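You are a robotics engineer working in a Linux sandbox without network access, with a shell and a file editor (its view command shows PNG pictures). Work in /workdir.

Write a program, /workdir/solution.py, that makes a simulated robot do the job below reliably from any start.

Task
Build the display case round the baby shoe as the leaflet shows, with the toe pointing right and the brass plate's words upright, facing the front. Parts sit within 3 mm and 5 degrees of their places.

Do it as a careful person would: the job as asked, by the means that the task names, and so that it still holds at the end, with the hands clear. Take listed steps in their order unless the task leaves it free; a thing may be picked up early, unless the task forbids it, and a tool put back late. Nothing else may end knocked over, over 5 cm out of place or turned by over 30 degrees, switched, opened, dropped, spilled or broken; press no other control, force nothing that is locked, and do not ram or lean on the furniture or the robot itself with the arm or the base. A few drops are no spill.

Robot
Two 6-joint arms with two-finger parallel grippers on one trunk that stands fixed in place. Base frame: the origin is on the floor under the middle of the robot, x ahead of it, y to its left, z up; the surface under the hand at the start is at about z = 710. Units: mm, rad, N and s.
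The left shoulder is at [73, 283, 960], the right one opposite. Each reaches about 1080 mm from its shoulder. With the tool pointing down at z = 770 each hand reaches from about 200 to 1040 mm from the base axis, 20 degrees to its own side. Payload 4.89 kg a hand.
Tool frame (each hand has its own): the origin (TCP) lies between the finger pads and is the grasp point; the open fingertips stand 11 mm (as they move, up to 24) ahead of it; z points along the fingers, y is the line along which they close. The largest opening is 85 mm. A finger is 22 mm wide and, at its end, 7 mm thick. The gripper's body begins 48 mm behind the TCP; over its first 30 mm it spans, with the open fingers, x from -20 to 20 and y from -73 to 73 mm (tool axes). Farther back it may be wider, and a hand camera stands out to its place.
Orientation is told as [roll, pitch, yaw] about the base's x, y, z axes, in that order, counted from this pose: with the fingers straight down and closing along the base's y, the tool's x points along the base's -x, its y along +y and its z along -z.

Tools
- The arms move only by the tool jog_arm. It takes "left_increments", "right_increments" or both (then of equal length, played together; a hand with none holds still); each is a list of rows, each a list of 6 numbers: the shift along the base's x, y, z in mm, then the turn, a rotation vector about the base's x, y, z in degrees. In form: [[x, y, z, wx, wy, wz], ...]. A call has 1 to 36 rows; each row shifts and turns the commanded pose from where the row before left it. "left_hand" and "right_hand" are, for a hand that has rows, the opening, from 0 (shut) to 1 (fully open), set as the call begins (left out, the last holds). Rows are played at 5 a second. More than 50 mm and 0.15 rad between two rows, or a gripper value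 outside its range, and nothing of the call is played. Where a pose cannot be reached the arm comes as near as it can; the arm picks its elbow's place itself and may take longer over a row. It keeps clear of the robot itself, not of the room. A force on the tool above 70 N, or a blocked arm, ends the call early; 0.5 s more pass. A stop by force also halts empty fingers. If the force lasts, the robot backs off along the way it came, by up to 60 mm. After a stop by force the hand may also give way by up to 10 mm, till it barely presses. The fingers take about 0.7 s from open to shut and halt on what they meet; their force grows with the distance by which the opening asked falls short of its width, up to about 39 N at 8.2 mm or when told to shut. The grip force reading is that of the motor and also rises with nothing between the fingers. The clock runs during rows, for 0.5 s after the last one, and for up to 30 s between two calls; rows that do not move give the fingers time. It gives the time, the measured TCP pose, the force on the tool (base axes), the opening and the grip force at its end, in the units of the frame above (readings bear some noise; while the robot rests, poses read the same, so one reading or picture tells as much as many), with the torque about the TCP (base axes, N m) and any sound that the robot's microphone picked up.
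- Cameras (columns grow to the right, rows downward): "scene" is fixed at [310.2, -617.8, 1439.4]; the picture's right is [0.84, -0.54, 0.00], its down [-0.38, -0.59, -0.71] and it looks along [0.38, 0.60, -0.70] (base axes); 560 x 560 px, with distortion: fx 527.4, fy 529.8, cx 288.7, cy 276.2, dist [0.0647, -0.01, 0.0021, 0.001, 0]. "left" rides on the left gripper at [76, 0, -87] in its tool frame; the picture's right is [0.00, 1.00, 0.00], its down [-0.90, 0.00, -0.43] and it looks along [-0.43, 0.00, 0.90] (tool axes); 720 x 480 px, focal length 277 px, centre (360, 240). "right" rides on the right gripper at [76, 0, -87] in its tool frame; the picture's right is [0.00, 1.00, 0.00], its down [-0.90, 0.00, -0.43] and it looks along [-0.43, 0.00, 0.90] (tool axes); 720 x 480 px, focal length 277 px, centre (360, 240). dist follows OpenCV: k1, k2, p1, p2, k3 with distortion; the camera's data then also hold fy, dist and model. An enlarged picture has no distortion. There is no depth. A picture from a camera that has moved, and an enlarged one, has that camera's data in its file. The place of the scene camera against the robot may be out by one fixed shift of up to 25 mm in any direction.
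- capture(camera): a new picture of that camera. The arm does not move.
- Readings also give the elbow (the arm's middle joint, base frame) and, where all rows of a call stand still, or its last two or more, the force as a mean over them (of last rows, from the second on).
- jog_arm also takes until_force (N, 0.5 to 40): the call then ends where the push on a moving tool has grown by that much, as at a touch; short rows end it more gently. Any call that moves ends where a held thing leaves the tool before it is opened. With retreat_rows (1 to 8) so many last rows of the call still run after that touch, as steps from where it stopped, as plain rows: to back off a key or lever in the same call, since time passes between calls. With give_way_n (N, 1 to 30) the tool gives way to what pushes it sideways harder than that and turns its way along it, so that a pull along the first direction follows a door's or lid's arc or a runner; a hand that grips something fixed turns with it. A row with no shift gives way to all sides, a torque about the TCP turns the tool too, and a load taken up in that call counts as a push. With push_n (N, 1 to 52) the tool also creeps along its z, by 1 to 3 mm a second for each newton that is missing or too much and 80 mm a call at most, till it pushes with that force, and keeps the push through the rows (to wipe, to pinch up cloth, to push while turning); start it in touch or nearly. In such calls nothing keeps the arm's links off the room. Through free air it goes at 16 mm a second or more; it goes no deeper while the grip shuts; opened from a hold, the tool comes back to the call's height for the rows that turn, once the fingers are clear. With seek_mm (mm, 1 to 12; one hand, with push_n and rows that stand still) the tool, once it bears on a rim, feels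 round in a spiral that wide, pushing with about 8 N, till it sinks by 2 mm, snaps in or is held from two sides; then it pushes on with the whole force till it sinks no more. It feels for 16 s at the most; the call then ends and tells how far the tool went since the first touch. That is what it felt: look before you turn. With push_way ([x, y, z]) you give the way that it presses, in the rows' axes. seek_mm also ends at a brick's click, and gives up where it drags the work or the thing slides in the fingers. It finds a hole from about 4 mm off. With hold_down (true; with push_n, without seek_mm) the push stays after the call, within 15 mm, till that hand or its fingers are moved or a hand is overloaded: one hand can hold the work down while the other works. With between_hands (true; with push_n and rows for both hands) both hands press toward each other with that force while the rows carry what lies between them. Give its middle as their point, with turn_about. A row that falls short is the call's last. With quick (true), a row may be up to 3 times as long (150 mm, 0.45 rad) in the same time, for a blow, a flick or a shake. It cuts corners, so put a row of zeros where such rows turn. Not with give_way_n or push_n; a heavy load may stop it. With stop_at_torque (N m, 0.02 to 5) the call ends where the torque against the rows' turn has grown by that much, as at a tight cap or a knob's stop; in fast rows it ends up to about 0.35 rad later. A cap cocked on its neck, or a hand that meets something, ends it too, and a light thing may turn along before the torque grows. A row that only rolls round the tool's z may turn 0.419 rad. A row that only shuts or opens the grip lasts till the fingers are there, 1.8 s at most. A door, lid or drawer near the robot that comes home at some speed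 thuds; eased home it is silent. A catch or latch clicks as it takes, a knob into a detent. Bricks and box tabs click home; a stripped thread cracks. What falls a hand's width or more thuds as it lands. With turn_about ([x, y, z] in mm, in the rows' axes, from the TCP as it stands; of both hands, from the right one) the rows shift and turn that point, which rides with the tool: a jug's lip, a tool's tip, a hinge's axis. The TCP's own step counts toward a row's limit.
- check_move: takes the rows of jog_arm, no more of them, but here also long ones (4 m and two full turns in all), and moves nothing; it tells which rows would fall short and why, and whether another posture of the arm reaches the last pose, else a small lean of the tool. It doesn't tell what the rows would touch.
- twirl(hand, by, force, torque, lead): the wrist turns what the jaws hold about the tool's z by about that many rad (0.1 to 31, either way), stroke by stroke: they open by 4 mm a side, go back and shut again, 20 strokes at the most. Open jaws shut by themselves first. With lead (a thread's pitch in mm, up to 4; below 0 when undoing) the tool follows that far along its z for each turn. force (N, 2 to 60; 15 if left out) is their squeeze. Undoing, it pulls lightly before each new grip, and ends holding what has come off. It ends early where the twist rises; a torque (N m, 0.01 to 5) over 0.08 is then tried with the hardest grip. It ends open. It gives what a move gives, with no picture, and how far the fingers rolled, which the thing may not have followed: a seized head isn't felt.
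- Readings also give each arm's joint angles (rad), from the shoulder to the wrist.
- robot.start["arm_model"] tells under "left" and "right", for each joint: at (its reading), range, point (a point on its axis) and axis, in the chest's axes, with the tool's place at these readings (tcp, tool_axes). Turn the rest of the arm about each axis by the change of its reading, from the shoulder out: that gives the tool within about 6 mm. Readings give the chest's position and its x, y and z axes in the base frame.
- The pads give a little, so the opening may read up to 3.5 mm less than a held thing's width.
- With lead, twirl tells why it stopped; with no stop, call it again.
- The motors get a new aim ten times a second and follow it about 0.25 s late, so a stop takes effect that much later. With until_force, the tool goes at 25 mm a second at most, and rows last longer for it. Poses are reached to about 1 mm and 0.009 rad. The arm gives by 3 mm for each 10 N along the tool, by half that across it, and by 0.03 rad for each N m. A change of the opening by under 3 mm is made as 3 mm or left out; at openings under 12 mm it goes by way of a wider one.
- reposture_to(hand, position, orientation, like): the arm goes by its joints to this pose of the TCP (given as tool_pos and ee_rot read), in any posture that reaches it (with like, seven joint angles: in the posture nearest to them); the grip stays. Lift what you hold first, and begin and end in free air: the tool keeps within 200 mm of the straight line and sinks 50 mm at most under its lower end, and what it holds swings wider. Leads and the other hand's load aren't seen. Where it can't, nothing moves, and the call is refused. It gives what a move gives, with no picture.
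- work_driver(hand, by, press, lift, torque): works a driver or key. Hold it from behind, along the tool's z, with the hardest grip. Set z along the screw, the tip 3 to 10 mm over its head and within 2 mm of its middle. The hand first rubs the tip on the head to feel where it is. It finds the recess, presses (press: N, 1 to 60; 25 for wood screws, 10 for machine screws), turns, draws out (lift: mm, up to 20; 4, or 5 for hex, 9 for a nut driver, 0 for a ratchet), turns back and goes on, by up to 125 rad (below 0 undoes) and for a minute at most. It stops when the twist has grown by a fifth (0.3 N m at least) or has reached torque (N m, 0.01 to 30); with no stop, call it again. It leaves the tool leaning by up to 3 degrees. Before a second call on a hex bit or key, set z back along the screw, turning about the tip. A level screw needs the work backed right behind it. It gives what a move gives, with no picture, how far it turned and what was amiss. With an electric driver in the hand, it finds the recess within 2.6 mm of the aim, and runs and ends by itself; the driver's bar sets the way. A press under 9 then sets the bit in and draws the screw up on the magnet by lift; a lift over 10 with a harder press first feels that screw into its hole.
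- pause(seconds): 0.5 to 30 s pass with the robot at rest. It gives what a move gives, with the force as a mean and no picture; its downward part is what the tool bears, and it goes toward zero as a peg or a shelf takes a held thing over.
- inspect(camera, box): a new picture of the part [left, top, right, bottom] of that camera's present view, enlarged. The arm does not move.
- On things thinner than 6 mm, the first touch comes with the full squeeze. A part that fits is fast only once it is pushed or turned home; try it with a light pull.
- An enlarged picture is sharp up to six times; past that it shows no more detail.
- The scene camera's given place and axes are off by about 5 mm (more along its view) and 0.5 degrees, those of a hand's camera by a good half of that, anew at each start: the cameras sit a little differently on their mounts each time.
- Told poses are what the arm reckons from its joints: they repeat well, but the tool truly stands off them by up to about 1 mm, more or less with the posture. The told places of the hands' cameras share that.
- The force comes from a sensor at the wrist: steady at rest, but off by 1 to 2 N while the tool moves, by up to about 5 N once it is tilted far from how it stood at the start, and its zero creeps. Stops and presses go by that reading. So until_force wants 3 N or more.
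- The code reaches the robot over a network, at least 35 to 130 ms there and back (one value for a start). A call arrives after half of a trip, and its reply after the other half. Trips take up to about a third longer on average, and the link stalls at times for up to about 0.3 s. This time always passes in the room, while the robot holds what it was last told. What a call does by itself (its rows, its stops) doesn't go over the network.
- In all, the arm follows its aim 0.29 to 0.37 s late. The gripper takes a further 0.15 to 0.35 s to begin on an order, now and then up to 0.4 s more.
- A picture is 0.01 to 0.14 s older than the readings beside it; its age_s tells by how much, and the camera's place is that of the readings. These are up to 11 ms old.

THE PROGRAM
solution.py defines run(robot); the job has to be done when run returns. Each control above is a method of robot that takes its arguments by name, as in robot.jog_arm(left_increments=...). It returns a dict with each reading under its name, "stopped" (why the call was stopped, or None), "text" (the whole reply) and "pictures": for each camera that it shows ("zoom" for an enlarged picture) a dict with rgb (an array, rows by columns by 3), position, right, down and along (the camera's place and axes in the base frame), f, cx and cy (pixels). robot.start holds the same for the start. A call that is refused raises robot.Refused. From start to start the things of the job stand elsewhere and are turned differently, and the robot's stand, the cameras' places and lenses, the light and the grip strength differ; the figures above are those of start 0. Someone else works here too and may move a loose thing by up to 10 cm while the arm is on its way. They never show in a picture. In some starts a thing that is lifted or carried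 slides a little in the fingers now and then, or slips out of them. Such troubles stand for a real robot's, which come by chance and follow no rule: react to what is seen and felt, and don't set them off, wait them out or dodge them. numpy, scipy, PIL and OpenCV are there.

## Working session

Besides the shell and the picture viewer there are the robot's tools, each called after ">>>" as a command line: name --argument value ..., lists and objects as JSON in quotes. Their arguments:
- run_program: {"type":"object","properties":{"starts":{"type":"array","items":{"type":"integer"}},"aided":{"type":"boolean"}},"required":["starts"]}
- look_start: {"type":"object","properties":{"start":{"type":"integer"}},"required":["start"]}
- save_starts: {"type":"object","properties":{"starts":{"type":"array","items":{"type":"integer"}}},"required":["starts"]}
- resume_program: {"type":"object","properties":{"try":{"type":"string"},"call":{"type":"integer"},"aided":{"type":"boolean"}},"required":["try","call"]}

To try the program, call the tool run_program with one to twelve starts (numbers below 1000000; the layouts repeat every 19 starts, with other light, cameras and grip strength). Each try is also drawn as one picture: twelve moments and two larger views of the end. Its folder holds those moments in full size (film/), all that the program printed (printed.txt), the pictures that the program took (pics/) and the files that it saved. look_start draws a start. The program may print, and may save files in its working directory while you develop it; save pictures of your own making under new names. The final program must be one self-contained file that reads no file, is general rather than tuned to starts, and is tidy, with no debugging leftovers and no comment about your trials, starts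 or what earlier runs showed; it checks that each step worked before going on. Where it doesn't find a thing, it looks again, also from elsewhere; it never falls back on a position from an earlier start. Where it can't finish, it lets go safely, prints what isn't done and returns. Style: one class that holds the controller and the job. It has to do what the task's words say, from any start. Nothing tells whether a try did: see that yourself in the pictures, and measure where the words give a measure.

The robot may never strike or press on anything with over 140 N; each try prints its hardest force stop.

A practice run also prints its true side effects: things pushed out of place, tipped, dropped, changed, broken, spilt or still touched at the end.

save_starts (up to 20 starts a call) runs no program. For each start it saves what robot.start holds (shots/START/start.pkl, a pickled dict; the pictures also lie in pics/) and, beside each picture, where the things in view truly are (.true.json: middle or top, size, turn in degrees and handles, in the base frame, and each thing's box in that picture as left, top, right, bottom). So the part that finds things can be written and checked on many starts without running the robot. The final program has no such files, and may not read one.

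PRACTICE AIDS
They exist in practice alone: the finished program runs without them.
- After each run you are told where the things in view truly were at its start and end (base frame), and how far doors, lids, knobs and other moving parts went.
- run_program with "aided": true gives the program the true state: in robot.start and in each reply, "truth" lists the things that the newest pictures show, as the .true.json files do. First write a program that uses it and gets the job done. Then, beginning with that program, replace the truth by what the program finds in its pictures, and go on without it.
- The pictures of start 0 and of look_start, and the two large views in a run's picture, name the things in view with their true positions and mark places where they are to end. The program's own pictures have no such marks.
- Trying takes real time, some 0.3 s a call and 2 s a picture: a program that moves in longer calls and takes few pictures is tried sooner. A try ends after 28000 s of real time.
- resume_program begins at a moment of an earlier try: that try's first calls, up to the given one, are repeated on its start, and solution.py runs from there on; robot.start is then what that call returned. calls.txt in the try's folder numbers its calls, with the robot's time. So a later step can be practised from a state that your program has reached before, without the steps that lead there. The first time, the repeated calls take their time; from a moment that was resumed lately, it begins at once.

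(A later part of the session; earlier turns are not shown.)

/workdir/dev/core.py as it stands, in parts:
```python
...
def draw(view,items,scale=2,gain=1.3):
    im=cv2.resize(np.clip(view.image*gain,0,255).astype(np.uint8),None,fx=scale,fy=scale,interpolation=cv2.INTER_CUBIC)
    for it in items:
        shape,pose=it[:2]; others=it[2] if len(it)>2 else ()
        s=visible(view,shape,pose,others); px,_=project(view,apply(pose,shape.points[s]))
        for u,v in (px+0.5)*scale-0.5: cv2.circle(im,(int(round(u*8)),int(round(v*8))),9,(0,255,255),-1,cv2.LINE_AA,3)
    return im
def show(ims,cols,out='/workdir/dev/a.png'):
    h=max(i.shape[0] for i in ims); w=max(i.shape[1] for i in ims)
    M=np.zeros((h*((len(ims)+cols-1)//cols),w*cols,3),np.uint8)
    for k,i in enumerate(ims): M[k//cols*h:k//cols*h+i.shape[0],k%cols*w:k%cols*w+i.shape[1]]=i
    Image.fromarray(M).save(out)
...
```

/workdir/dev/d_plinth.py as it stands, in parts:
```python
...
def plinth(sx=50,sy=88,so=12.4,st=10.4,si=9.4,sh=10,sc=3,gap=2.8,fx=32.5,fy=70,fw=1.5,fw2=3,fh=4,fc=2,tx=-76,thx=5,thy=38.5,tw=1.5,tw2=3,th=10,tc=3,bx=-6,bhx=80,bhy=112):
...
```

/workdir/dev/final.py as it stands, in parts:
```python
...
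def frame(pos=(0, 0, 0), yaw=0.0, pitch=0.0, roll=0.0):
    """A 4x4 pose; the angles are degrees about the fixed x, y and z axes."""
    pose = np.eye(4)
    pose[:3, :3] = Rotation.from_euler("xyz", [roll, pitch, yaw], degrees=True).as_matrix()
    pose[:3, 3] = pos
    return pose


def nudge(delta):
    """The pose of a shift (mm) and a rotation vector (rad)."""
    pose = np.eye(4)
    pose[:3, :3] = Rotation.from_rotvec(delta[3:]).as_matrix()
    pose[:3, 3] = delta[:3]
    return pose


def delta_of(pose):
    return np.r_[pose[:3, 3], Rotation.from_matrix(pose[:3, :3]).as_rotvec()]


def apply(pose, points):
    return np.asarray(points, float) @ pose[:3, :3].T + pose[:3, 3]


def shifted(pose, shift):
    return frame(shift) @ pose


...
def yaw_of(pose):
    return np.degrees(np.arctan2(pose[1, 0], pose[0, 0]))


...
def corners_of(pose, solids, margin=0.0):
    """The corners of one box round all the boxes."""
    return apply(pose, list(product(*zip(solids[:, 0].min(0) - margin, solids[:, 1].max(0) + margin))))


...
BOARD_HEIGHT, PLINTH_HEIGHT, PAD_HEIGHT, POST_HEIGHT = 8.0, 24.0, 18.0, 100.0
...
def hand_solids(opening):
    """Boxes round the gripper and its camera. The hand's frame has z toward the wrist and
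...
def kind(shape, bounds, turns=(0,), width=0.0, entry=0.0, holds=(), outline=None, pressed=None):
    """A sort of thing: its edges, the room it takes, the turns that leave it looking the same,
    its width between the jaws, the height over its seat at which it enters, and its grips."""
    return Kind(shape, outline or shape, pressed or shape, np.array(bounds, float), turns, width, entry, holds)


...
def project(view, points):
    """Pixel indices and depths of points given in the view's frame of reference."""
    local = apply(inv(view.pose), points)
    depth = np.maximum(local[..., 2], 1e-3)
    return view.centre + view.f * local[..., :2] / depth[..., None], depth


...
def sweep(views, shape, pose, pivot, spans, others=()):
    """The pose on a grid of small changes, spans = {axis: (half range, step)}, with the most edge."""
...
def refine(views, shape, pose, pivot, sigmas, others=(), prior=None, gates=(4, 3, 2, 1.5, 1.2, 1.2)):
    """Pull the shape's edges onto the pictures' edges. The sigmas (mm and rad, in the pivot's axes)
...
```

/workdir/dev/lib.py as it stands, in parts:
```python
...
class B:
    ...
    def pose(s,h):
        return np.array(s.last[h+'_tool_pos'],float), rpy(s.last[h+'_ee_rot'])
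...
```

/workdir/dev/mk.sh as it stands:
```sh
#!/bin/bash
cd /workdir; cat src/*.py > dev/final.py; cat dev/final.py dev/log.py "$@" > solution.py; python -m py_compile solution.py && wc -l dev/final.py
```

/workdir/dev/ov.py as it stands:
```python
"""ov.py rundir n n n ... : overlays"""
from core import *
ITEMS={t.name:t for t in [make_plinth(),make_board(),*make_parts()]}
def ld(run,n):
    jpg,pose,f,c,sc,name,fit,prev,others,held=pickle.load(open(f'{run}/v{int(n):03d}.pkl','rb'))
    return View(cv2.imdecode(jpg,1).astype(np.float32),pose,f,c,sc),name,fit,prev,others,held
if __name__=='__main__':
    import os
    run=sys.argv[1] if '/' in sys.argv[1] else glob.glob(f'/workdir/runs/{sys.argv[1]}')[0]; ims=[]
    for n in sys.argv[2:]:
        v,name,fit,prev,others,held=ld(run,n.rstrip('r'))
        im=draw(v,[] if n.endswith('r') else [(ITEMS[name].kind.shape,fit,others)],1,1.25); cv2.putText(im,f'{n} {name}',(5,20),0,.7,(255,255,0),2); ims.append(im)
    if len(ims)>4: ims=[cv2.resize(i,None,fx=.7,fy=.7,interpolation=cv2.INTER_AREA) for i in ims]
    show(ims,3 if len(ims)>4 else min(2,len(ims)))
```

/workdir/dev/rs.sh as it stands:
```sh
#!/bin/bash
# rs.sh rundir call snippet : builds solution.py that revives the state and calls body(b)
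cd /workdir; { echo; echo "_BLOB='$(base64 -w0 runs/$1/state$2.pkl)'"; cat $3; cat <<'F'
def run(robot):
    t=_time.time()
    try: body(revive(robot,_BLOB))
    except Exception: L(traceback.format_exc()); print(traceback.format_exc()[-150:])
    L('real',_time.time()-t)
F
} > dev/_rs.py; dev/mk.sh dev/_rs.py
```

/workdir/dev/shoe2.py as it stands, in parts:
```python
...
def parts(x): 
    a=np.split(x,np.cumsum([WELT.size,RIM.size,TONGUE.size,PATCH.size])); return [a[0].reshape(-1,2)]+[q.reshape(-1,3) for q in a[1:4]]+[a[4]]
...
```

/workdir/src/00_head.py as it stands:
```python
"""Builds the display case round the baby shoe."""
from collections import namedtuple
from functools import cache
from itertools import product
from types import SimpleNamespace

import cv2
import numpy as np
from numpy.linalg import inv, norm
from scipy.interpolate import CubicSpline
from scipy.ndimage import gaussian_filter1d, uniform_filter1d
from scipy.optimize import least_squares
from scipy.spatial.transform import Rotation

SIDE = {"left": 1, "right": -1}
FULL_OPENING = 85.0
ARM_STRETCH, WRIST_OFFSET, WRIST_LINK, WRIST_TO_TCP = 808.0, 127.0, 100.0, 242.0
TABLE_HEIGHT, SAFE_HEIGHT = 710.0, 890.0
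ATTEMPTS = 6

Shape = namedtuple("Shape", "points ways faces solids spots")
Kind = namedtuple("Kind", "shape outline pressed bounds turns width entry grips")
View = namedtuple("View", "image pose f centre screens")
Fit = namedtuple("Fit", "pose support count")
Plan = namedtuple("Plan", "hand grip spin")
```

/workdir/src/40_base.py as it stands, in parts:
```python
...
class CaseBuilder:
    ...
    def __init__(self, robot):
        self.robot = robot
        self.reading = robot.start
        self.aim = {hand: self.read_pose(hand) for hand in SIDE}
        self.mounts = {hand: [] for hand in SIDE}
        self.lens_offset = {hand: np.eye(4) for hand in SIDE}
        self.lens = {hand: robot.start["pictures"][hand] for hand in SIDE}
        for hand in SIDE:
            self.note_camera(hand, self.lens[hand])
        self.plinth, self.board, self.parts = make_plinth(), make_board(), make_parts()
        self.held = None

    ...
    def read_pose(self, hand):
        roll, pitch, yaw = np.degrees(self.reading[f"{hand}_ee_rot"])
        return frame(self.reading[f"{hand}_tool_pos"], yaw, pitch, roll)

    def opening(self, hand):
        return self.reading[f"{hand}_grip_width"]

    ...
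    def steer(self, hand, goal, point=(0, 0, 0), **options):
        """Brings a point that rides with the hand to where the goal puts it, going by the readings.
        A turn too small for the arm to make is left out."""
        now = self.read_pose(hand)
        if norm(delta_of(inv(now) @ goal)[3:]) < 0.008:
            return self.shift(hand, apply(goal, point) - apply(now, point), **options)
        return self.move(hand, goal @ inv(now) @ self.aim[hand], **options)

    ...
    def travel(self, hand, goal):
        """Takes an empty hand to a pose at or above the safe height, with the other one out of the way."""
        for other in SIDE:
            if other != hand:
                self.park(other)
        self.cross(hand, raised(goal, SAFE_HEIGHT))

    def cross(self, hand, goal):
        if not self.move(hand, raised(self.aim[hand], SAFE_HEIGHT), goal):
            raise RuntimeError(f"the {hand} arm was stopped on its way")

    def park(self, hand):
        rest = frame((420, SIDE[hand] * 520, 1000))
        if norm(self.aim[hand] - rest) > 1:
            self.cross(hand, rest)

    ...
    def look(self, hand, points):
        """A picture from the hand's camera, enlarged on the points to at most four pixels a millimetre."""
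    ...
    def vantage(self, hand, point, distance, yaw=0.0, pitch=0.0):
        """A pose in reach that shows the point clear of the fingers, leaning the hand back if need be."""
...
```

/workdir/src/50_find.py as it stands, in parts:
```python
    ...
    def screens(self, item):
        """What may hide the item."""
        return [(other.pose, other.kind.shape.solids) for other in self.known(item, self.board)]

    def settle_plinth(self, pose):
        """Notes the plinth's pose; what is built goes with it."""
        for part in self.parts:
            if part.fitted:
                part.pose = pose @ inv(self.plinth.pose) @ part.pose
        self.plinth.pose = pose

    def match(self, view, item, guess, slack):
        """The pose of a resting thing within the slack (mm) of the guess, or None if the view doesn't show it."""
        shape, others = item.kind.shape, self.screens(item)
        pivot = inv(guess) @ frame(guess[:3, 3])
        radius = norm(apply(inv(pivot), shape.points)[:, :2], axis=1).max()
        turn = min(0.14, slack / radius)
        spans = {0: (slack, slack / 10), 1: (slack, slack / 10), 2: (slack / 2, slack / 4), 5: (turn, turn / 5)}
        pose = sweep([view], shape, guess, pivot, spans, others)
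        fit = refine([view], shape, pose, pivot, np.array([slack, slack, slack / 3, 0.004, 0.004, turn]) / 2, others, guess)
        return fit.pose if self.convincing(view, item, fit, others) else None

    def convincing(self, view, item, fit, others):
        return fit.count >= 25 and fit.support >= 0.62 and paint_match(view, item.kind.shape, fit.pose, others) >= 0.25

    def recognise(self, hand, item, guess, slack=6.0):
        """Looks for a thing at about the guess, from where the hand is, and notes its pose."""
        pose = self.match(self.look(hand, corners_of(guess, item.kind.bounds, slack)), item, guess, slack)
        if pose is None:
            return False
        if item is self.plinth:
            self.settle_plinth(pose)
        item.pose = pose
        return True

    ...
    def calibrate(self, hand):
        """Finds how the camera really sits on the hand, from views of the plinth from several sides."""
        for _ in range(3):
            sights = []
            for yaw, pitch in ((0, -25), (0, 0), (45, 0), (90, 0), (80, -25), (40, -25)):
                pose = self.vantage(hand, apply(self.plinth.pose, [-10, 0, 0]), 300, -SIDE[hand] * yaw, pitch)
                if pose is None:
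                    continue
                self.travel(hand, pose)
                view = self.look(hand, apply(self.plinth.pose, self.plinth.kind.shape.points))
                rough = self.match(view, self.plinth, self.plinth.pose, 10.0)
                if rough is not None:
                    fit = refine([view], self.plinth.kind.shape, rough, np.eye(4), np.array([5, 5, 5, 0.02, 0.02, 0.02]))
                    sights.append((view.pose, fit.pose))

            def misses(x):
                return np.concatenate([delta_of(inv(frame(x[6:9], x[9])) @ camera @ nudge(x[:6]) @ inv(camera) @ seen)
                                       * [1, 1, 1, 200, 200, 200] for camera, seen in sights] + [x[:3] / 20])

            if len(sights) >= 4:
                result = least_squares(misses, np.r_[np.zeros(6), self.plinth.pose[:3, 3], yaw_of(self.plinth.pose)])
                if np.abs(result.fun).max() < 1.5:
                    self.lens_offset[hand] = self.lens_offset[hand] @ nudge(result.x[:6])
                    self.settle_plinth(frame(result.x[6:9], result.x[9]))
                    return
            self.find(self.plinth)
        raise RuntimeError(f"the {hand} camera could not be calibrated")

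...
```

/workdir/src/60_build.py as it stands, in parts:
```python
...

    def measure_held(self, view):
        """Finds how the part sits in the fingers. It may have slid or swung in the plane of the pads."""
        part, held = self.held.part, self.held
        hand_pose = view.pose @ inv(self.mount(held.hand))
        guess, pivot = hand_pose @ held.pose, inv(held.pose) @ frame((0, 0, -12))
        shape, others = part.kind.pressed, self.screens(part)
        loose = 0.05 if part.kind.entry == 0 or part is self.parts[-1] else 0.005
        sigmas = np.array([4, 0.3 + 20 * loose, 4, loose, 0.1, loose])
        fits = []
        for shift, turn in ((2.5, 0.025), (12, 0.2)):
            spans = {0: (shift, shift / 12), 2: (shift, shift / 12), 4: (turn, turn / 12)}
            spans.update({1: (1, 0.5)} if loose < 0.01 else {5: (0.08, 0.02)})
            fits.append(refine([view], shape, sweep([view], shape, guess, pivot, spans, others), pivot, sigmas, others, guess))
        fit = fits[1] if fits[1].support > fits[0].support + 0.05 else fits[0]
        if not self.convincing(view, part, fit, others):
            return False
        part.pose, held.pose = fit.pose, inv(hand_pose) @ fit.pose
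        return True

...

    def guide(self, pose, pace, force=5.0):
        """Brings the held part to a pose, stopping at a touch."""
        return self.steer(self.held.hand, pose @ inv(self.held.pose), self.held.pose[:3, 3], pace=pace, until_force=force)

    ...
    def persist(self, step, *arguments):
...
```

View /workdir/dev/a.png

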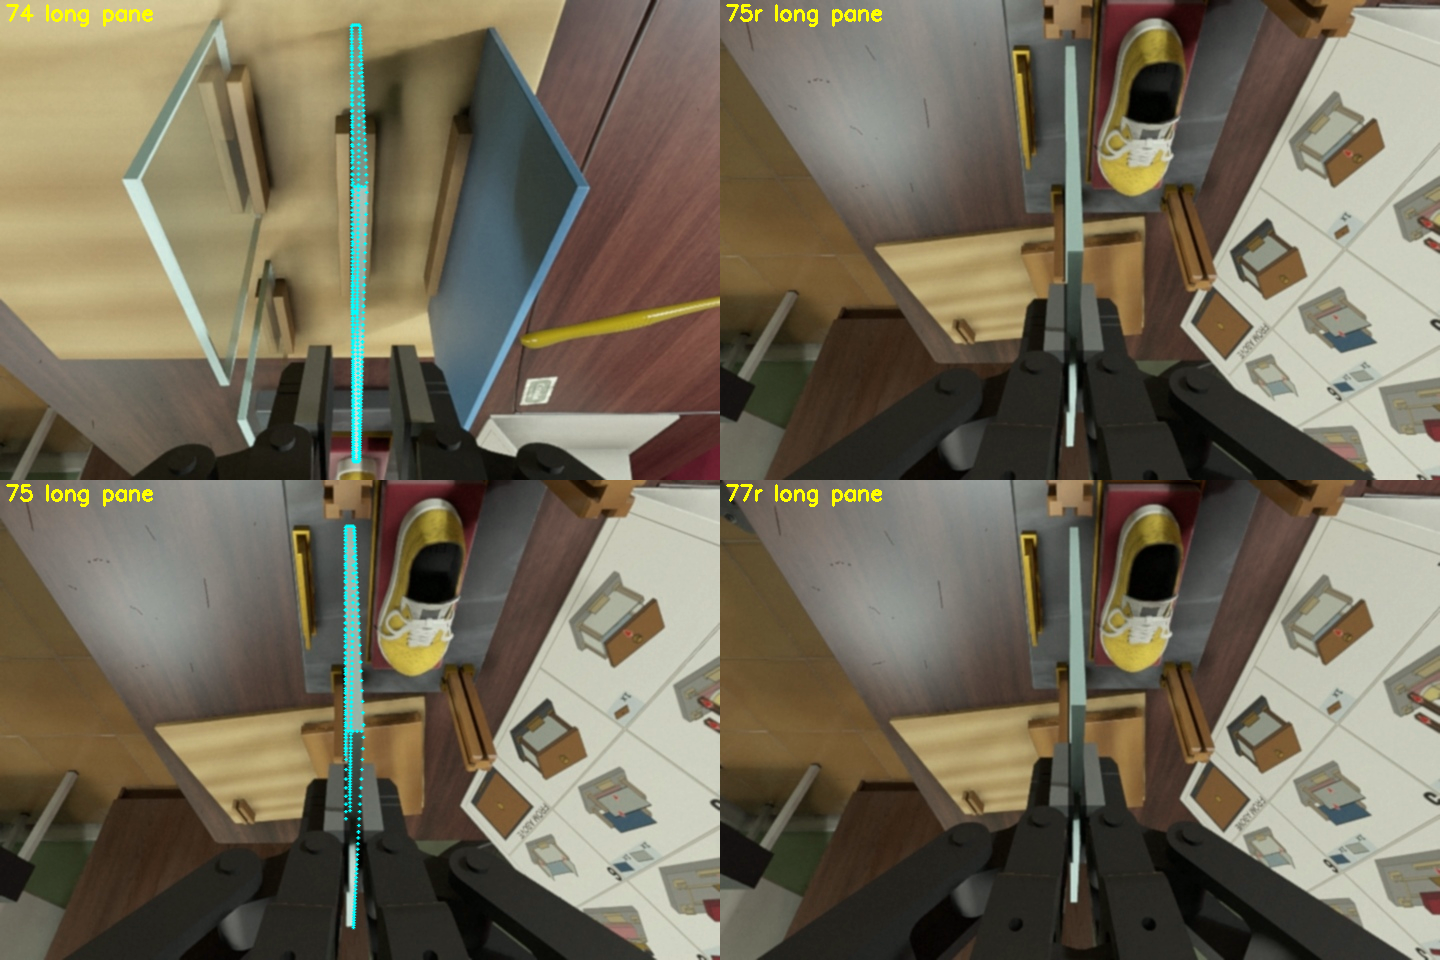

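```bash
cd /workdir/dev && cat > d8.py <<'E'
from ov import *
for n in (73,74,75):
    v,name,fit,prev,others,held=ld('../runs/013_start0',n)
    print(n,'eye in pane',apply(inv(prev),v.pose[:3,3]),'f',v.f)
    C=np.array([(0,82.5,0),(0,82.5,99),(0,-82.5,99),(0,-82.5,0)])
    for T in (prev,fit): print(project(v,apply(T,C))[0].ravel())
    J=np.array([(project(v,apply(prev@frame((0,30,86))@nudge(d)@frame((0,-30,-86)),C))[0]-project(v,apply(prev,C))[0])[:,1] for d in ([0,1,0,0,0,0],[0,0,1,0,0,0],[0,0,0,.01,0,0])]).T
    print(J[:3], np.linalg.svd(J[:3])[1], np.linalg.svd(J[:3])[2][-1])
    if n==75: show([draw(v,[(ITEMS[name].kind.shape,T,others)],2,1.4)[:,550:850] for T in (prev,fit)]+[draw(v,[],2,1.4)[:,550:850]],3)
E
python d8.py
```

```text
73 eye in pane [ -1.18 138.16 221.11] f 449.3
[357.38  36.04 359.11 147.96 357.47 450.75 356.78 323.44]
[354.21  36.45 353.26 150.4  356.28 453.99 356.23 325.27]
[[-2.96  0.75 -2.15]
 [-3.8   1.73  1.41]
 [-0.89  1.62 -1.7 ]] [5.4  3.01 1.2 ] [0.4  0.91 0.09]
74 eye in pane [ -1.37 138.91 179.95] f 431.8
[356.08  25.84 359.08 187.44 356.41 460.32 355.34 311.45]
[355.27  24.55 359.41 186.09 355.87 461.15 354.37 311.71]
[[-3.15  0.99 -2.18]
 [-3.92  2.73  1.94]
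 [-0.71  1.93 -2.07]] [5.97 3.58 1.53] [0.54 0.84 0.03]
75 eye in pane [ -2.98 138.88 146.03] f 371.5
[348.61  45.95 357.27 252.71 349.3  448.56 346.73 294.59]
[349.4   45.57 354.43 250.78 348.11 481.14 347.2  312.72]
[[-2.93  1.13 -1.91]
 [-3.28  3.92  2.47]
 [-0.44  2.05 -2.24]] [6.14 3.8  1.74] [-0.71 -0.7   0.08]
```

View /workdir/dev/a.png

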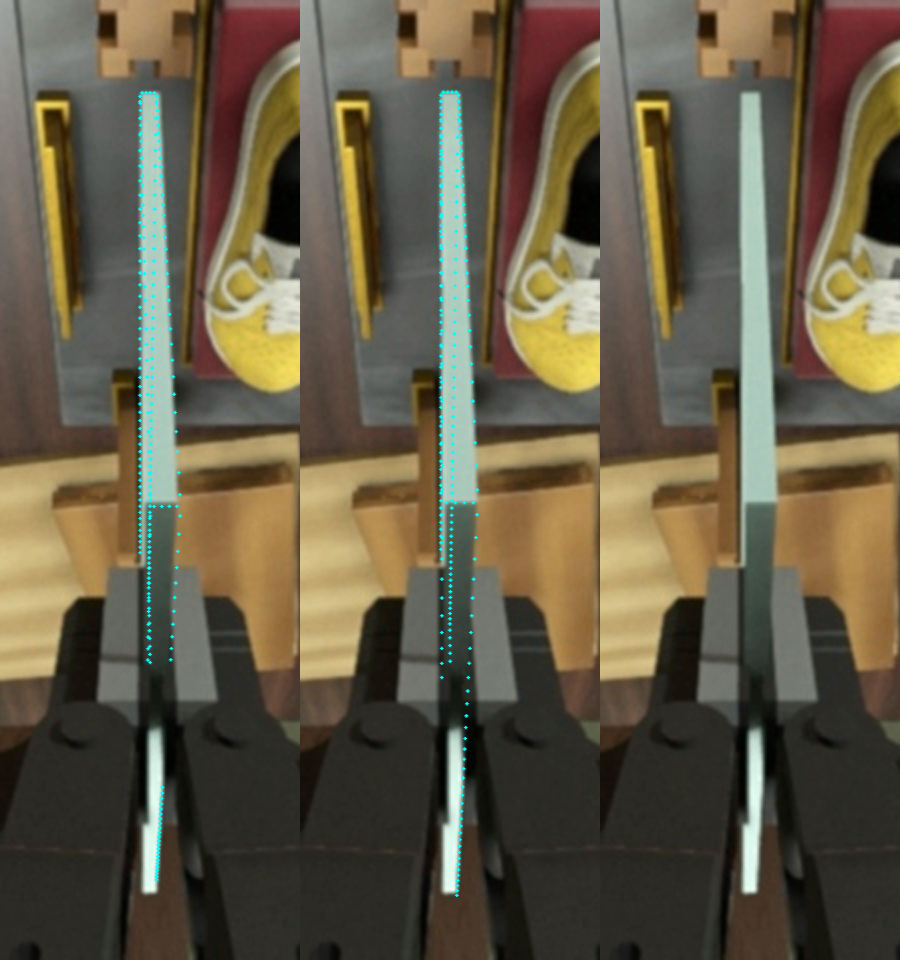

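```bash
cd /workdir && python - <<'E'
p='src/60_build.py'; s=open(p).read()
a=s.index("    def measure_held"); b=s.index("    def guide")
s=s[:a]+'''    def measure_held(self, eye, sigmas, stages):
        """Finds how the part sits in the fingers, as the camera of either hand shows it. Each stage
        tries shifts (mm) and swings (rad) in the plane of the pads; a wider one has to fit clearly better."""
        part, held = self.held.part, self.held
        hand_pose = self.read_pose(held.hand)
        guess, pivot = hand_pose @ held.pose, inv(held.pose) @ frame((0, 0, -12))
        view = self.look(eye, corners_of(guess, part.kind.bounds, 10))
        shape, others = part.kind.pressed, self.screens(part)
        if eye != held.hand:
            others.append((hand_pose, hand_solids(self.opening(held.hand))))
        best = None
        for shift, swing in stages:
            spans = {0: (shift, shift / 12), 2: (shift, shift / 12), 4: (swing, swing / 12)}
            spans.update({5: (0.08, 0.02)} if sigmas[5] > 0.01 else {1: (1, 0.5)})
            fit = refine([view], shape, sweep([view], shape, guess, pivot, spans, others), pivot, np.array(sigmas), others, guess)
            if best is None or fit.support > best.support + 0.05:
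                best = fit
        if not self.convincing(view, part, best, others):
            raise RuntimeError("it is not seen in the fingers")
        part.pose, held.pose = best.pose, inv(hand_pose) @ best.pose

    def locate_held(self):
        """A hand's own camera sees a sheet edge on, so the other hand looks first, from the side."""
        part, hand = self.held.part, self.held.hand
        loose = 0.05 if part.kind.entry == 0 or part is self.parts[-1] else 0.005
        sigmas, stages = [4, 0.3 + 20 * loose, 4, loose, 0.1, loose], [(2.5, 0.025), (12, 0.2)]
        if part.kind.width > 5:
            return self.measure_held(hand, sigmas, stages)
        other = OTHER[hand]
        middle = corners_of(self.read_pose(hand) @ self.held.pose, part.kind.bounds).mean(0)
        spot = self.vantage(other, middle, 340, yaw_of(self.plinth.pose) - SIDE[other] * 45, -30)
        if norm(spot - self.aim[other]) > 25:
            self.cross(other, spot)
        self.measure_held(other, sigmas, stages)
        self.measure_held(hand, [1.5, 0.4, 1.5, loose, 0.0007, loose], [(2.5, 0.001)])

    def line_up(self, spin):
        """Measures the held part and the plinth from one spot, and gives the seat once the part hangs over it."""
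        part, hand = self.held.part, self.held.hand
        for _ in range(4):
            self.locate_held()
            if not self.recognise(hand, self.plinth, self.plinth.pose, 3.0):
                raise RuntimeError("the plinth is not where it was")
            seat = self.plinth.pose @ part.place @ frame(yaw=spin)
            hover = shifted(seat, [0, 0, part.kind.entry + 10])
            miss = delta_of(inv(hover) @ part.pose)
            if norm(miss[:3]) < 3 and norm(miss[3:]) < 0.015:
                return seat
            if not self.steer(hand, hover @ inv(self.held.pose), self.held.pose[:3, 3], pace=4, until_force=4):
                raise RuntimeError("it met something over its place")
        raise RuntimeError("it does not come to rest in the fingers")

'''+s[b:]
open(p,'w').write(s)
p='src/00_head.py'; s=open(p).read()
s=s.replace('SIDE = {"left": 1, "right": -1}\n','SIDE = {"left": 1, "right": -1}\nOTHER = {"left": "right", "right": "left"}\n')
open(p,'w').write(s)
p='src/40_base.py'; s=open(p).read()
s=s.replace("""        for other in SIDE:
            if other != hand:
                self.park(other)
""","""        self.park(OTHER[hand])
""")
s=s.replace("""        self.lens = {""","""        self.table = {hand: TABLE_HEIGHT for hand in SIDE}
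        self.lens = {""")
open(p,'w').write(s)
p='src/50_find.py'; s=open(p).read()
s=s.replace("""    def match(self, view, item, guess, slack):
        \"\"\"The pose of a resting thing within the slack (mm) of the guess, or None if the view doesn't show it.\"\"\"
""","""    def match(self, view, item, guess, slack, rise):
        \"\"\"The pose of a resting thing within the slack (mm) of the guess and within the rise of its height,
        or None if the view doesn't show it.\"\"\"
""")
s=s.replace("2: (slack / 2, slack / 4), 5","2: (rise, rise / 2), 5").replace("[slack, slack, slack / 3, 0.004, 0.004, turn]) / 2","[slack, slack, rise, 0.004, 0.004, turn]) / 2")
s=s.replace("""        pose = self.match(self.look(hand, corners_of(guess, item.kind.bounds, slack)), item, guess, slack)
""","""        rise = slack / 2
        drops = corners_of(guess, item.kind.bounds)[:, 2].min() - self.table[hand] - np.array([0, BOARD_HEIGHT])
        if item is not self.plinth and np.abs(drops).min() < 4:
            guess, rise = shifted(guess, [0, 0, -min(drops, key=abs)]), 0.3
        pose = self.match(self.look(hand, corners_of(guess, item.kind.bounds, slack)), item, guess, slack, rise)
""")
s=s.replace("self.match(view, self.plinth, self.plinth.pose, 10.0)","self.match(view, self.plinth, self.plinth.pose, 10.0, 5.0)")
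s=s.replace("""                    self.settle_plinth(frame(result.x[6:9], result.x[9]))
""","""                    self.settle_plinth(frame(result.x[6:9], result.x[9]))
                    self.table[hand] = result.x[8] - PLINTH_HEIGHT
""")
open(p,'w').write(s)
E
ls runs/013_start0/state*; cat > dev/s_rest.py <<'E'
def body(b):
    if not hasattr(b,'table'): b.table={'left':710.6,'right':709.2}
    for part in b.parts:
        if not part.fitted: b.persist(b.install,part)
    for h in SIDE: b.park(h)
E
dev/rs.sh 013_start0 227 dev/s_rest.py; sed -n '225,229p' runs/013_start0/calls.txt | cut -c1-150
```

```text
runs/013_start0/state100.pkl
runs/013_start0/state127.pkl
runs/013_start0/state154.pkl
runs/013_start0/state180.pkl
runs/013_start0/state206.pkl
runs/013_start0/state227.pkl
runs/013_start0/state48.pkl
runs/013_start0/state74.pkl
1081 dev/final.py
225 415.8 s jog_arm
226 415.9 s inspect
227 416.3 s inspect
228 420.2 s jog_arm
229 422.6 s jog_arm
```

>>> resume_program --try "013_start0" --call 227

```text
start 0: the program ran to its end; ended at 707 s after 137 calls; force stops 0; side effects: case end b is still touched; picture: runs/014_start0/film.png
truly, at the start (base frame, mm): stone plinth middle [769.0, 0.0, 727.0], turned -89.0 degrees; felt pad middle [586.0, 251.0, 727.0], turned -89.0 degrees; baby shoe middle [595.0, -200.0, 743.0], turned 103.0 degrees; corner post middle [653.0, 377.0, 768.0], turned -89.0 degrees; corner post middle [654.0, 317.0, 768.0], turned -89.0 degrees; corner post middle [655.0, 257.0, 768.0], turned -89.0 degrees; corner post middle [656.0, 197.0, 768.0], turned -89.0 degrees; back panel middle [820.0, 310.0, 767.0], turned -89.0 degrees; long pane middle [770.0, 309.0, 767.0], turned -89.0 degrees; short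 pane middle [719.0, 348.0, 767.0], turned -89.0 degrees; short pane middle [721.0, 228.0, 767.0], turned -89.0 degrees; case lid middle [762.0, -261.0, 741.0], turned -80.0 degrees; brass plate middle [581.0, -363.0, 734.0], turned -80.0 degrees; pane board middle [695.0, 288.0, 722.0], turned -89.0 degrees; black tin lid middle [782.0, 477.0, 727.0], turned -100.0 degrees; black polish tin middle [782.0, 477.0, 719.0], turned -100.0 degrees
truly, at the end (base frame, mm): stone plinth middle [769.0, 0.0, 727.0], turned -89.0 degrees; felt pad middle [778.0, 0.0, 743.0], turned -89.0 degrees; baby shoe middle [778.0, 1.0, 777.0], turned -89.0 degrees; corner post middle [726.0, 88.0, 784.0], turned -88.0 degrees; corner post middle [729.0, -88.0, 784.0], turned -89.0 degrees; corner post middle [826.0, 89.0, 784.0], turned -89.0 degrees; corner post middle [828.0, -87.0, 784.0], turned -89.0 degrees; back panel middle [827.0, 1.0, 783.0], turned -90.0 degrees; long pane middle [728.0, -1.0, 783.0], turned -89.0 degrees; short pane middle [719.0, 348.0, 767.0], turned -89.0 degrees; short pane middle [786.0, -87.0, 894.0], turned 0.0 degrees; case lid middle [762.0, -261.0, 741.0], turned -80.0 degrees; brass plate middle [700.0, 0.0, 750.0], turned -89.0 degrees; display case leaflet middle [1003.0, -156.0, 843.0], turned -90.0 degrees; case lid board middle [683.0, -275.0, 722.0], turned -80.0 degrees; sticker middle [940.0, 102.0, 710.0], turned -80.0 degrees
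truly, parts that move: right desk drawer slides from 0 (shut) to 260 (open) mm: 0 at the start, 0 to 0 on the way, 0 at the end; left desk drawer slides from 0 (shut) to 260 (open) mm: 0 at the start, 0 to 0 on the way, 0 at the end
y: r=f(self,*a,**k)
           ~^^^^^^^^^^^^^
  File "solution.py", line 1054, in recover
    raise SystemError("still held")
SystemError: still held
```

```bash
cd /workdir && sed -n '1,/^Traceback/p' runs/014_start0/log.txt | sed 's/; the commanded pose.*//' | cut -c1-170
```

```text
> install long pane c227
    c229 t=423 l d=[0. 0. 0.] at [771.1 342.8 889.8 | y-89.3 t24.9] F [0.5, 0.3, 1.3] w 17.7 left_hand=0.20 
  #1 ok  long pane s=0.75 n=368 p=0.97 [770.7 308.3 718.9 | y1.1 t0.6] [-0.46  0.13  1.7   0.01 -0.27  0.39]
    c231 t=426 l d=[ -2.03   0.8  -38.72] at [768.9 343.2 851.5 | y-89.4 t25.2] F [0.1, -0.1, 1.3] w 17.7 
  #2 ok  long pane s=0.76 n=368 p=0.96 [770.1 308.5 718.9 | y1.0 t0.4] [-0.65  0.15 -0.02  0.03  0.21 -0.17]
    c233 t=427 l d=[-0.02  0.5  -0.48] at [768.6 344.1 851.1 | y-89.4 t25.2] F [0.4, 0.2, 1.5] w 17.7 
    c234 t=431 l d=[  0.28  -0.4  -35.41] at [768.7 344.2 815.0 | y-89.4 t25.2] F [0.2, 0.3, 1.4] w 17.7 
    c235 t=433 l d=[0. 0. 0.] at [768.6 344.2 814.9 | y-89.0 t25.2] F [0.6, 0.1, 1.2] w 2.7 left_hand=0.00 
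> line_up c238
  #3 ok  long pane s=0.99 n=301 p=1.00 [728.7 0.7 841.6 | y0.7 t0.4] [ -45.9  -307.19  122.46    0.16   -0.01   -0.23]
  #4 ok  long pane s=0.72 n=232 p=0.75 [727.6 -0.3 843.6 | y0.8 t0.1] [-1.06 -1.05  2.02 -0.01  0.48  0.02]
  #5 ok  plinth s=0.89 n=510 p=0.87 [776.9 -0.7 734.6 | y0.6 t0.0] [0.   0.17 0.16 0.02 0.02 0.11]
> insert c242
    c243 t=449 l d=[-0.86  0.83 -4.59] at [726.0 35.6 935.4 | y-89.8 t26.9] F [0.9, 0.0, 0.8] w 2.7 
    c245 t=452 l d=[ 0.31 -0.23 -3.73] at [726.1 35.7 935.7 | y-89.8 t26.9] F [0.6, 0.2, 1.0] w 2.7 
    c246 t=455 l d=[ 0.   0.  -6.5] at [726.2 35.5 929.2 | y-89.8 t26.9] F [0.3, 0.3, 1.2] w 2.7 
    c247 t=456 l d=[-0.03  2.8  -0.  ] at [726.3 37.6 929.0 | y-89.8 t26.9] F [0.5, 0.2, 0.9] w 2.7 
    c248 t=459 l d=[ 0.  0. -6.] at [726.7 38.1 923.3 | y-89.8 t26.9] F [0.6, -0.3, 1.0] w 2.7 
    c249 t=461 l d=[-0.43 -3.89 -3.45] at [726.1 34.0 919.3 | y-89.4 t25.4] F [0.1, 0.2, 0.6] w 2.7 
    c250 t=466 l d=[  0.     0.   -83.47] at [726.3 34.5 835.6 | y-89.4 t25.4] F [0.4, 1.2, 0.6] w 2.7 
    c251 t=469 l d=[ 0.    0.   -8.27] at [726.6 34.5 830.8 | y-89.4 t25.3] F [1.0, 0.6, 1.1] w 2.7 STOP row 11 (left hand): touch
< insert True [ 0.44  0.29 -0.06]
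    c252 t=471 l d=[0. 0. 0.] at [726.6 34.5 830.8 | y-89.4 t25.3] F [0.7, 0.3, 1.0] w 16.8 left_hand=0.20 
> check left long pane c254
    c255 t=477 l d=[0. 0. 0.] at [726.0 34.3 889.8 | y-89.4 t25.3] F [0.0, 0.0, 0.6] w 85.2 left_hand=1.00 
  #6 ok  plinth s=0.89 n=521 p=0.74 [776.8 -0.7 734.8 | y0.6 t0.1] [-0.07 -0.02  0.24 -0.03 -0.03 -0.02]
  #7 ok  long pane s=0.79 n=176 p=0.92 [727.2 -1.0 735.3 | y0.6 t0.1] [0.38 0.18 0.75 0.   0.09 0.03]
< check long pane [0.45 0.19 0.53 0.04 0.12 0.05]
> install back panel c257
    c260 t=488 l d=[0. 0. 0.] at [818.5 342.8 889.8 | y-89.1 t25.2] F [0.6, 0.3, 1.5] w 16.8 left_hand=0.20 
  #8 ok  back panel s=1.00 n=277 p=0.51 [819.8 308.8 718.6 | y1.0 t0.2] [-0.59  0.19  1.02 -0.05 -0.04  0.15]
    c262 t=491 l d=[  0.38   1.03 -39.15] at [819.4 343.9 851.0 | y-89.1 t25.2] F [0.4, -0.3, 1.1] w 16.8 
  #9 ok  back panel s=1.00 n=276 p=0.52 [819.7 308.7 718.6 | y0.8 t0.2] [-0.13 -0.09 -0.05 -0.11  0.01 -0.2 ]
    c264 t=492 l d=[-0.51  0.02 -0.24] at [818.2 343.7 851.1 | y-89.1 t25.2] F [0.7, -0.1, 1.0] w 16.8 
    c265 t=496 l d=[  0.69   0.22 -35.69] at [819.4 343.1 814.3 | y-89.1 t25.2] F [0.7, 0.1, 1.5] w 16.8 
    c266 t=498 l d=[0. 0. 0.] at [819.4 343.1 814.3 | y-89.1 t25.2] F [0.6, 0.6, 1.1] w 2.7 left_hand=0.00 
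> line_up c269
  #10 ok  back panel s=0.94 n=219 p=0.83 [826.3 -0.6 842.1 | y0.7 t0.3] [   2.69 -309.57  122.88   -0.11    0.4    -0.08]
  #11 ok  back panel s=1.00 n=171 p=0.47 [826.6 -2.1 844.0 | y0.9 t0.2] [ 0.26 -1.5   1.93  0.01 -0.19  0.2 ]
  #12 ok  plinth s=0.86 n=457 p=0.59 [776.8 -0.7 734.4 | y0.6 t0.1] [-0.02 -0.01 -0.44 -0.01 -0.01 -0.01]
> insert c273
    c274 t=514 l d=[ 0.16  3.32 -5.04] at [826.5 36.4 935.2 | y-89.5 t26.9] F [0.5, 0.3, 0.8] w 2.7 
    c275 t=517 l d=[ 0.   0.  -6.5] at [826.4 36.2 928.6 | y-89.5 t26.9] F [0.5, 0.2, 0.8] w 2.7 
    c276 t=518 l d=[-0.03  2.8  -0.  ] at [826.9 38.6 928.2 | y-89.5 t26.9] F [0.6, -0.2, 0.5] w 2.7 
    c277 t=521 l d=[ 0.  0. -6.] at [826.8 38.7 922.5 | y-89.5 t26.9] F [0.5, 0.4, 0.8] w 2.7 
    c278 t=523 l d=[-0.37 -4.08 -2.92] at [825.9 34.8 920.3 | y-89.6 t25.3] F [0.3, 0.7, 0.5] w 2.7 
    c279 t=528 l d=[  0.     0.   -84.82] at [826.1 34.6 834.2 | y-89.6 t25.3] F [0.3, 0.5, 0.5] w 2.7 
    c280 t=531 l d=[ 0.    0.   -7.22] at [826.5 34.7 830.5 | y-89.6 t25.3] F [0.1, 0.0, 2.0] w 2.7 STOP row 11 (left hand): touch
< insert True [ 0.46 -0.08  0.02]
    c281 t=533 l d=[0. 0. 0.] at [826.5 34.7 830.6 | y-89.6 t25.3] F [0.2, 0.1, 1.1] w 16.8 left_hand=0.20 
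> check left back panel c283
    c284 t=540 l d=[0. 0. 0.] at [826.3 34.4 889.6 | y-89.6 t25.3] F [0.6, 0.5, 1.4] w 85.2 left_hand=1.00 
  #13 ok  plinth s=0.85 n=546 p=0.59 [776.7 -0.8 734.4 | y0.5 t0.1] [-0.09 -0.1  -0.   -0.    0.03 -0.03]
  #14 ok  back panel s=1.00 n=146 p=0.85 [826.8 -0.2 735.1 | y0.3 t0.2] [ 0.07  0.    0.65 -0.   -0.16 -0.25]
< check back panel [ 0.16  0.13  0.67 -0.   -0.19 -0.22]
> install right pane c286
    c289 t=550 l d=[0. 0. 0.] at [720.3 236.0 889.9 | y-89.0 t25.1] F [0.0, -0.5, 0.4] w 16.8 left_hand=0.20 
  #15 ok  right pane s=0.71 n=268 p=0.92 [720.4 231.0 718.7 | y0.8 t0.1] [ 0.56  4.3   0.43 -0.   -0.4  -0.2 ]
    c291 t=553 l d=[  0.01   4.9  -39.1 ] at [720.6 240.9 850.6 | y-89.0 t25.1] F [0.6, 0.6, 1.4] w 16.8 
  #16 ok  right pane s=0.70 n=268 p=0.91 [720.3 228.4 718.8 | y0.7 t0.2] [-0.14 -2.63  0.08  0.04  0.08 -0.07]
    c293 t=554 l d=[-0.24 -2.7   0.3 ] at [720.2 238.1 850.5 | y-89.0 t25.1] F [0.8, 0.5, 1.3] w 16.8 
    c294 t=558 l d=[  0.16   0.1  -34.81] at [720.3 238.0 816.8 | y-89.0 t25.1] F [0.5, 0.3, 1.5] w 16.8 
    c295 t=560 l d=[0. 0. 0.] at [720.8 238.0 815.6 | y-89.0 t25.1] F [0.5, 0.3, 1.2] w 2.7 left_hand=0.00 
> line_up c298
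  #17 ok  right pane s=0.89 n=150 p=0.73 [777.6 -88.9 844.1 | y90.6 t0.4] [  53.04 -317.68  126.23   -0.38   -0.32   89.89]
  #18 ok  right pane s=0.73 n=186 p=0.54 [777.5 -89.7 844.9 | y91.0 t0.5] [-0.76  0.2   0.76 -0.    0.46  0.37]
  #19 ok  plinth s=0.85 n=424 p=0.55 [777.1 -0.4 734.6 | y0.6 t0.0] [ 0.4   0.38  0.18  0.04 -0.    0.02]
> insert c302
    c303 t=575 l d=[-3.2   0.75 -5.34] at [767.2 -89.4 941.3 | y0.7 t25.2] F [-0.3, 0.8, -0.9] w 2.7 
    c305 t=579 l d=[-2.91  1.   -9.4 ] at [767.3 -89.2 943.6 | y0.6 t25.9] F [-0.8, 0.8, -1.1] w 2.7 
    c307 t=582 l d=[ -2.66   1.06 -11.67] at [766.4 -88.5 945.2 | y0.6 t25.9] F [-0.7, 1.1, -0.5] w 2.7 
    c309 t=586 l d=[ 0.   0.  -6.5] at [766.6 -88.6 945.2 | y0.6 t25.9] F [-0.3, 0.8, -1.0] w 2.7 
    c310 t=588 l d=[-2.8  -0.03 -0.  ] at [766.6 -88.6 945.2 | y0.6 t25.9] F [-0.4, 0.7, -0.6] w 2.7 
    c311 t=590 l d=[ 0.  0. -6.] at [766.6 -88.6 945.2 | y0.6 t25.9] F [-0.2, 0.6, -0.8] w 2.7 
    c312 t=595 l d=[  1.2    0.38 -24.93] at [766.6 -88.6 945.2 | y0.6 t25.9] F [-0.5, 0.8, -0.8] w 2.7 
    c313 t=596 l d=[   0.      0.   -109.32] at [766.6 -88.6 945.2 | y0.6 t25.9] F [-0.2, 0.6, -1.2] w 2.7 
    c318 t=630 l d=[   0.      0.   -117.82] at [766.6 -88.6 945.2 | y0.6 t25.9] F [-0.1, 0.9, -0.7] w 2.7 
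< insert False [ -0.6   -0.01 114.32]
> line_up c319
  #20 ok  right pane s=0.91 n=150 p=0.56 [777.5 -88.6 849.0 | y91.0 t0.9] [ 1.06 -0.09  4.09 -0.6  -0.33 -0.01]
  #21 ok  right pane s=0.73 n=187 p=0.52 [778.0 -89.0 848.9 | y91.0 t1.0] [-0.43 -0.44 -0.09 -0.    0.26  0.05]
  #22 ok  plinth s=0.85 n=432 p=0.62 [776.9 -0.7 734.6 | y0.6 t0.1] [-0.17 -0.32 -0.03  0.03 -0.04  0.02]
    c323 t=634 l d=[-3.1   1.44 -4.01] at [763.8 -87.5 941.6 | y0.0 t25.4] F [0.0, 0.5, -0.8] w 2.7 
  #23 ok  right pane s=0.90 n=146 p=0.63 [773.9 -87.0 845.0 | y90.5 t0.6] [ 2.12  4.04 -3.8   0.44 -0.59 -0.51]
  #24 ok  right pane s=0.72 n=188 p=0.58 [772.2 -87.3 846.1 | y90.5 t0.5] [-0.28  1.69  1.07  0.    0.25 -0.04]
  #25 ok  plinth s=0.85 n=435 p=0.59 [776.9 -0.5 734.6 | y0.5 t0.1] [-0.04  0.22  0.06  0.   -0.03 -0.05]
    c327 t=638 l d=[ 5.43 -1.24 -1.5 ] at [769.0 -88.5 939.6 | y0.0 t25.4] F [-0.5, 1.3, -1.1] w 2.7 
  #26 ok  right pane s=0.90 n=148 p=0.76 [779.2 -88.1 843.4 | y90.5 t0.6] [-0.83 -6.92 -2.71 -0.08 -0.22  0.05]
  #27 ok  right pane s=0.74 n=187 p=0.55 [779.3 -88.3 843.3 | y90.5 t0.6] [-0.21 -0.11 -0.1  -0.01  0.27 -0.01]
  #28 ok  plinth s=0.84 n=439 p=0.53 [776.7 -0.5 734.5 | y0.5 t0.1] [-0.18  0.01 -0.15  0.02 -0.01  0.02]
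> insert c330
    c331 t=641 l d=[ 9.01 -0.1  -4.07] at [771.2 -88.6 938.7 | y-0.1 t26.1] F [-0.6, 0.7, -0.7] w 2.7 
    c333 t=644 l d=[ 3.18 -0.58 -6.97] at [772.0 -89.3 941.4 | y0.1 t26.5] F [-0.2, 0.6, -1.3] w 2.7 
    c335 t=647 l d=[ 0.92  1.04 -9.72] at [772.6 -88.7 941.7 | y0.0 t27.2] F [0.1, 1.2, -0.9] w 2.7 
    c337 t=651 l d=[ 0.   0.  -6.5] at [772.6 -88.5 942.0 | y0.0 t27.2] F [0.0, 1.1, -1.0] w 2.7 
    c338 t=653 l d=[-2.8  -0.03 -0.  ] at [772.6 -88.5 942.0 | y0.0 t27.2] F [-0.1, 1.3, -1.4] w 2.7 
    c339 t=655 l d=[ 0.  0. -6.] at [772.6 -88.5 942.0 | y0.0 t27.2] F [-0.2, 1.4, -1.1] w 2.7 
    c340 t=660 l d=[-17.15  -0.7  -21.88] at [772.6 -88.5 942.0 | y0.0 t27.2] F [-0.2, 1.3, -1.1] w 2.7 
    c341 t=661 l d=[   0.      0.   -106.69] at [772.6 -88.5 942.0 | y0.0 t27.2] F [-0.4, 1.6, -1.3] w 2.7 
    c346 t=694 l d=[   0.      0.   -115.19] at [772.6 -88.5 942.0 | y0.0 t27.2] F [-0.1, 1.3, -1.3] w 2.7 
< insert False [  0.42  -8.64 111.69]
> line_up c347
  #29 ok  right pane s=0.96 n=146 p=0.60 [785.7 -87.9 846.0 | y90.5 t2.4] [ 0.34 -6.41  2.57 -1.81 -0.29  0.01]
  #30 ok  right pane s=0.72 n=182 p=0.50 [786.3 -88.1 845.9 | y90.6 t2.4] [-0.25 -0.56 -0.09 -0.    0.31  0.04]
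  #31 ok  plinth s=0.81 n=369 p=0.41 [777.1 -0.5 734.6 | y0.5 t0.1] [ 0.39  0.06  0.09 -0.   -0.   -0.02]
    c351 t=698 l d=[-26.79  -0.04   0.32] at [772.6 -88.5 942.0 | y0.0 t27.2] F [0.0, 1.6, -1.4] w 2.7 
  #32 ok  right pane s=0.97 n=146 p=0.53 [785.8 -87.8 845.9 | y90.6 t2.4] [ 0.29  0.5  -0.01 -0.   -0.27 -0.02]
  #33 ok  right pane s=0.72 n=181 p=0.48 [786.2 -88.1 845.9 | y90.6 t2.4] [-0.29 -0.49  0.06 -0.    0.27  0.01]
  #34 ok  plinth s=0.81 n=370 p=0.43 [777.1 -0.4 734.6 | y0.5 t0.1] [ 0.    0.1   0.01 -0.   -0.01  0.01]
    c355 t=700 l d=[-26.69   0.05   1.35] at [772.6 -88.5 942.0 | y0.0 t27.2] F [-0.2, 1.5, -1.0] w 2.7 
  #35 ok  right pane s=0.95 n=146 p=0.57 [785.7 -87.8 845.8 | y90.6 t2.4] [ 0.3   0.5  -0.14  0.02 -0.25 -0.  ]
  #36 ok  right pane s=0.72 n=181 p=0.48 [786.3 -88.1 845.8 | y90.6 t2.4] [-0.3  -0.55  0.01 -0.    0.26  0.01]
  #37 ok  plinth s=0.83 n=374 p=0.41 [777.1 -0.4 734.5 | y0.5 t0.1] [ 0.03 -0.09 -0.06  0.01 -0.01  0.  ]
    c359 t=703 l d=[-26.39   0.11   2.42] at [772.6 -88.6 942.0 | y0.0 t27.2] F [-0.3, 1.4, -1.2] w 2.7 
  #38 ok  right pane s=0.96 n=146 p=0.48 [785.7 -87.8 845.9 | y90.5 t2.4] [ 0.27  0.57  0.07 -0.02 -0.3  -0.04]
  #39 ok  right pane s=0.73 n=184 p=0.52 [786.1 -88.0 846.0 | y90.5 t2.4] [-0.16 -0.37  0.16 -0.    0.2   0.  ]
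  #40 ok  plinth s=0.81 n=370 p=0.42 [777.1 -0.4 734.6 | y0.5 t0.1] [-0.02  0.08  0.05 -0.   -0.   -0.  ]
    c363 t=705 l d=[-26.26  -0.76   3.33] at [772.6 -88.6 942.0 | y0.0 t27.2] F [-0.4, 1.3, -1.2] w 2.7 
! line_up: it does not come to rest in the fingers
! install: it does not come to rest in the fingers
> recover c363
    c364 t=706 l d=[0. 0. 0.] at [772.6 -88.5 942.0 | y0.0 t27.2] F [-0.4, 1.3, -0.9] w 2.7 left_hand=0.00 
Traceback (most recent call last):
```

```bash
cd /workdir && ls runs/014_start0/film; cd dev; python ov.py 014_start0 17 18 15 19
```

```text
00_0s.png
01_26s.png
02_52s.png
03_95s.png
04_123s.png
05_160s.png
06_206s.png
07_257s.png
08_324s.png
09_455s.png
10_569s.png
11_707s.png
```

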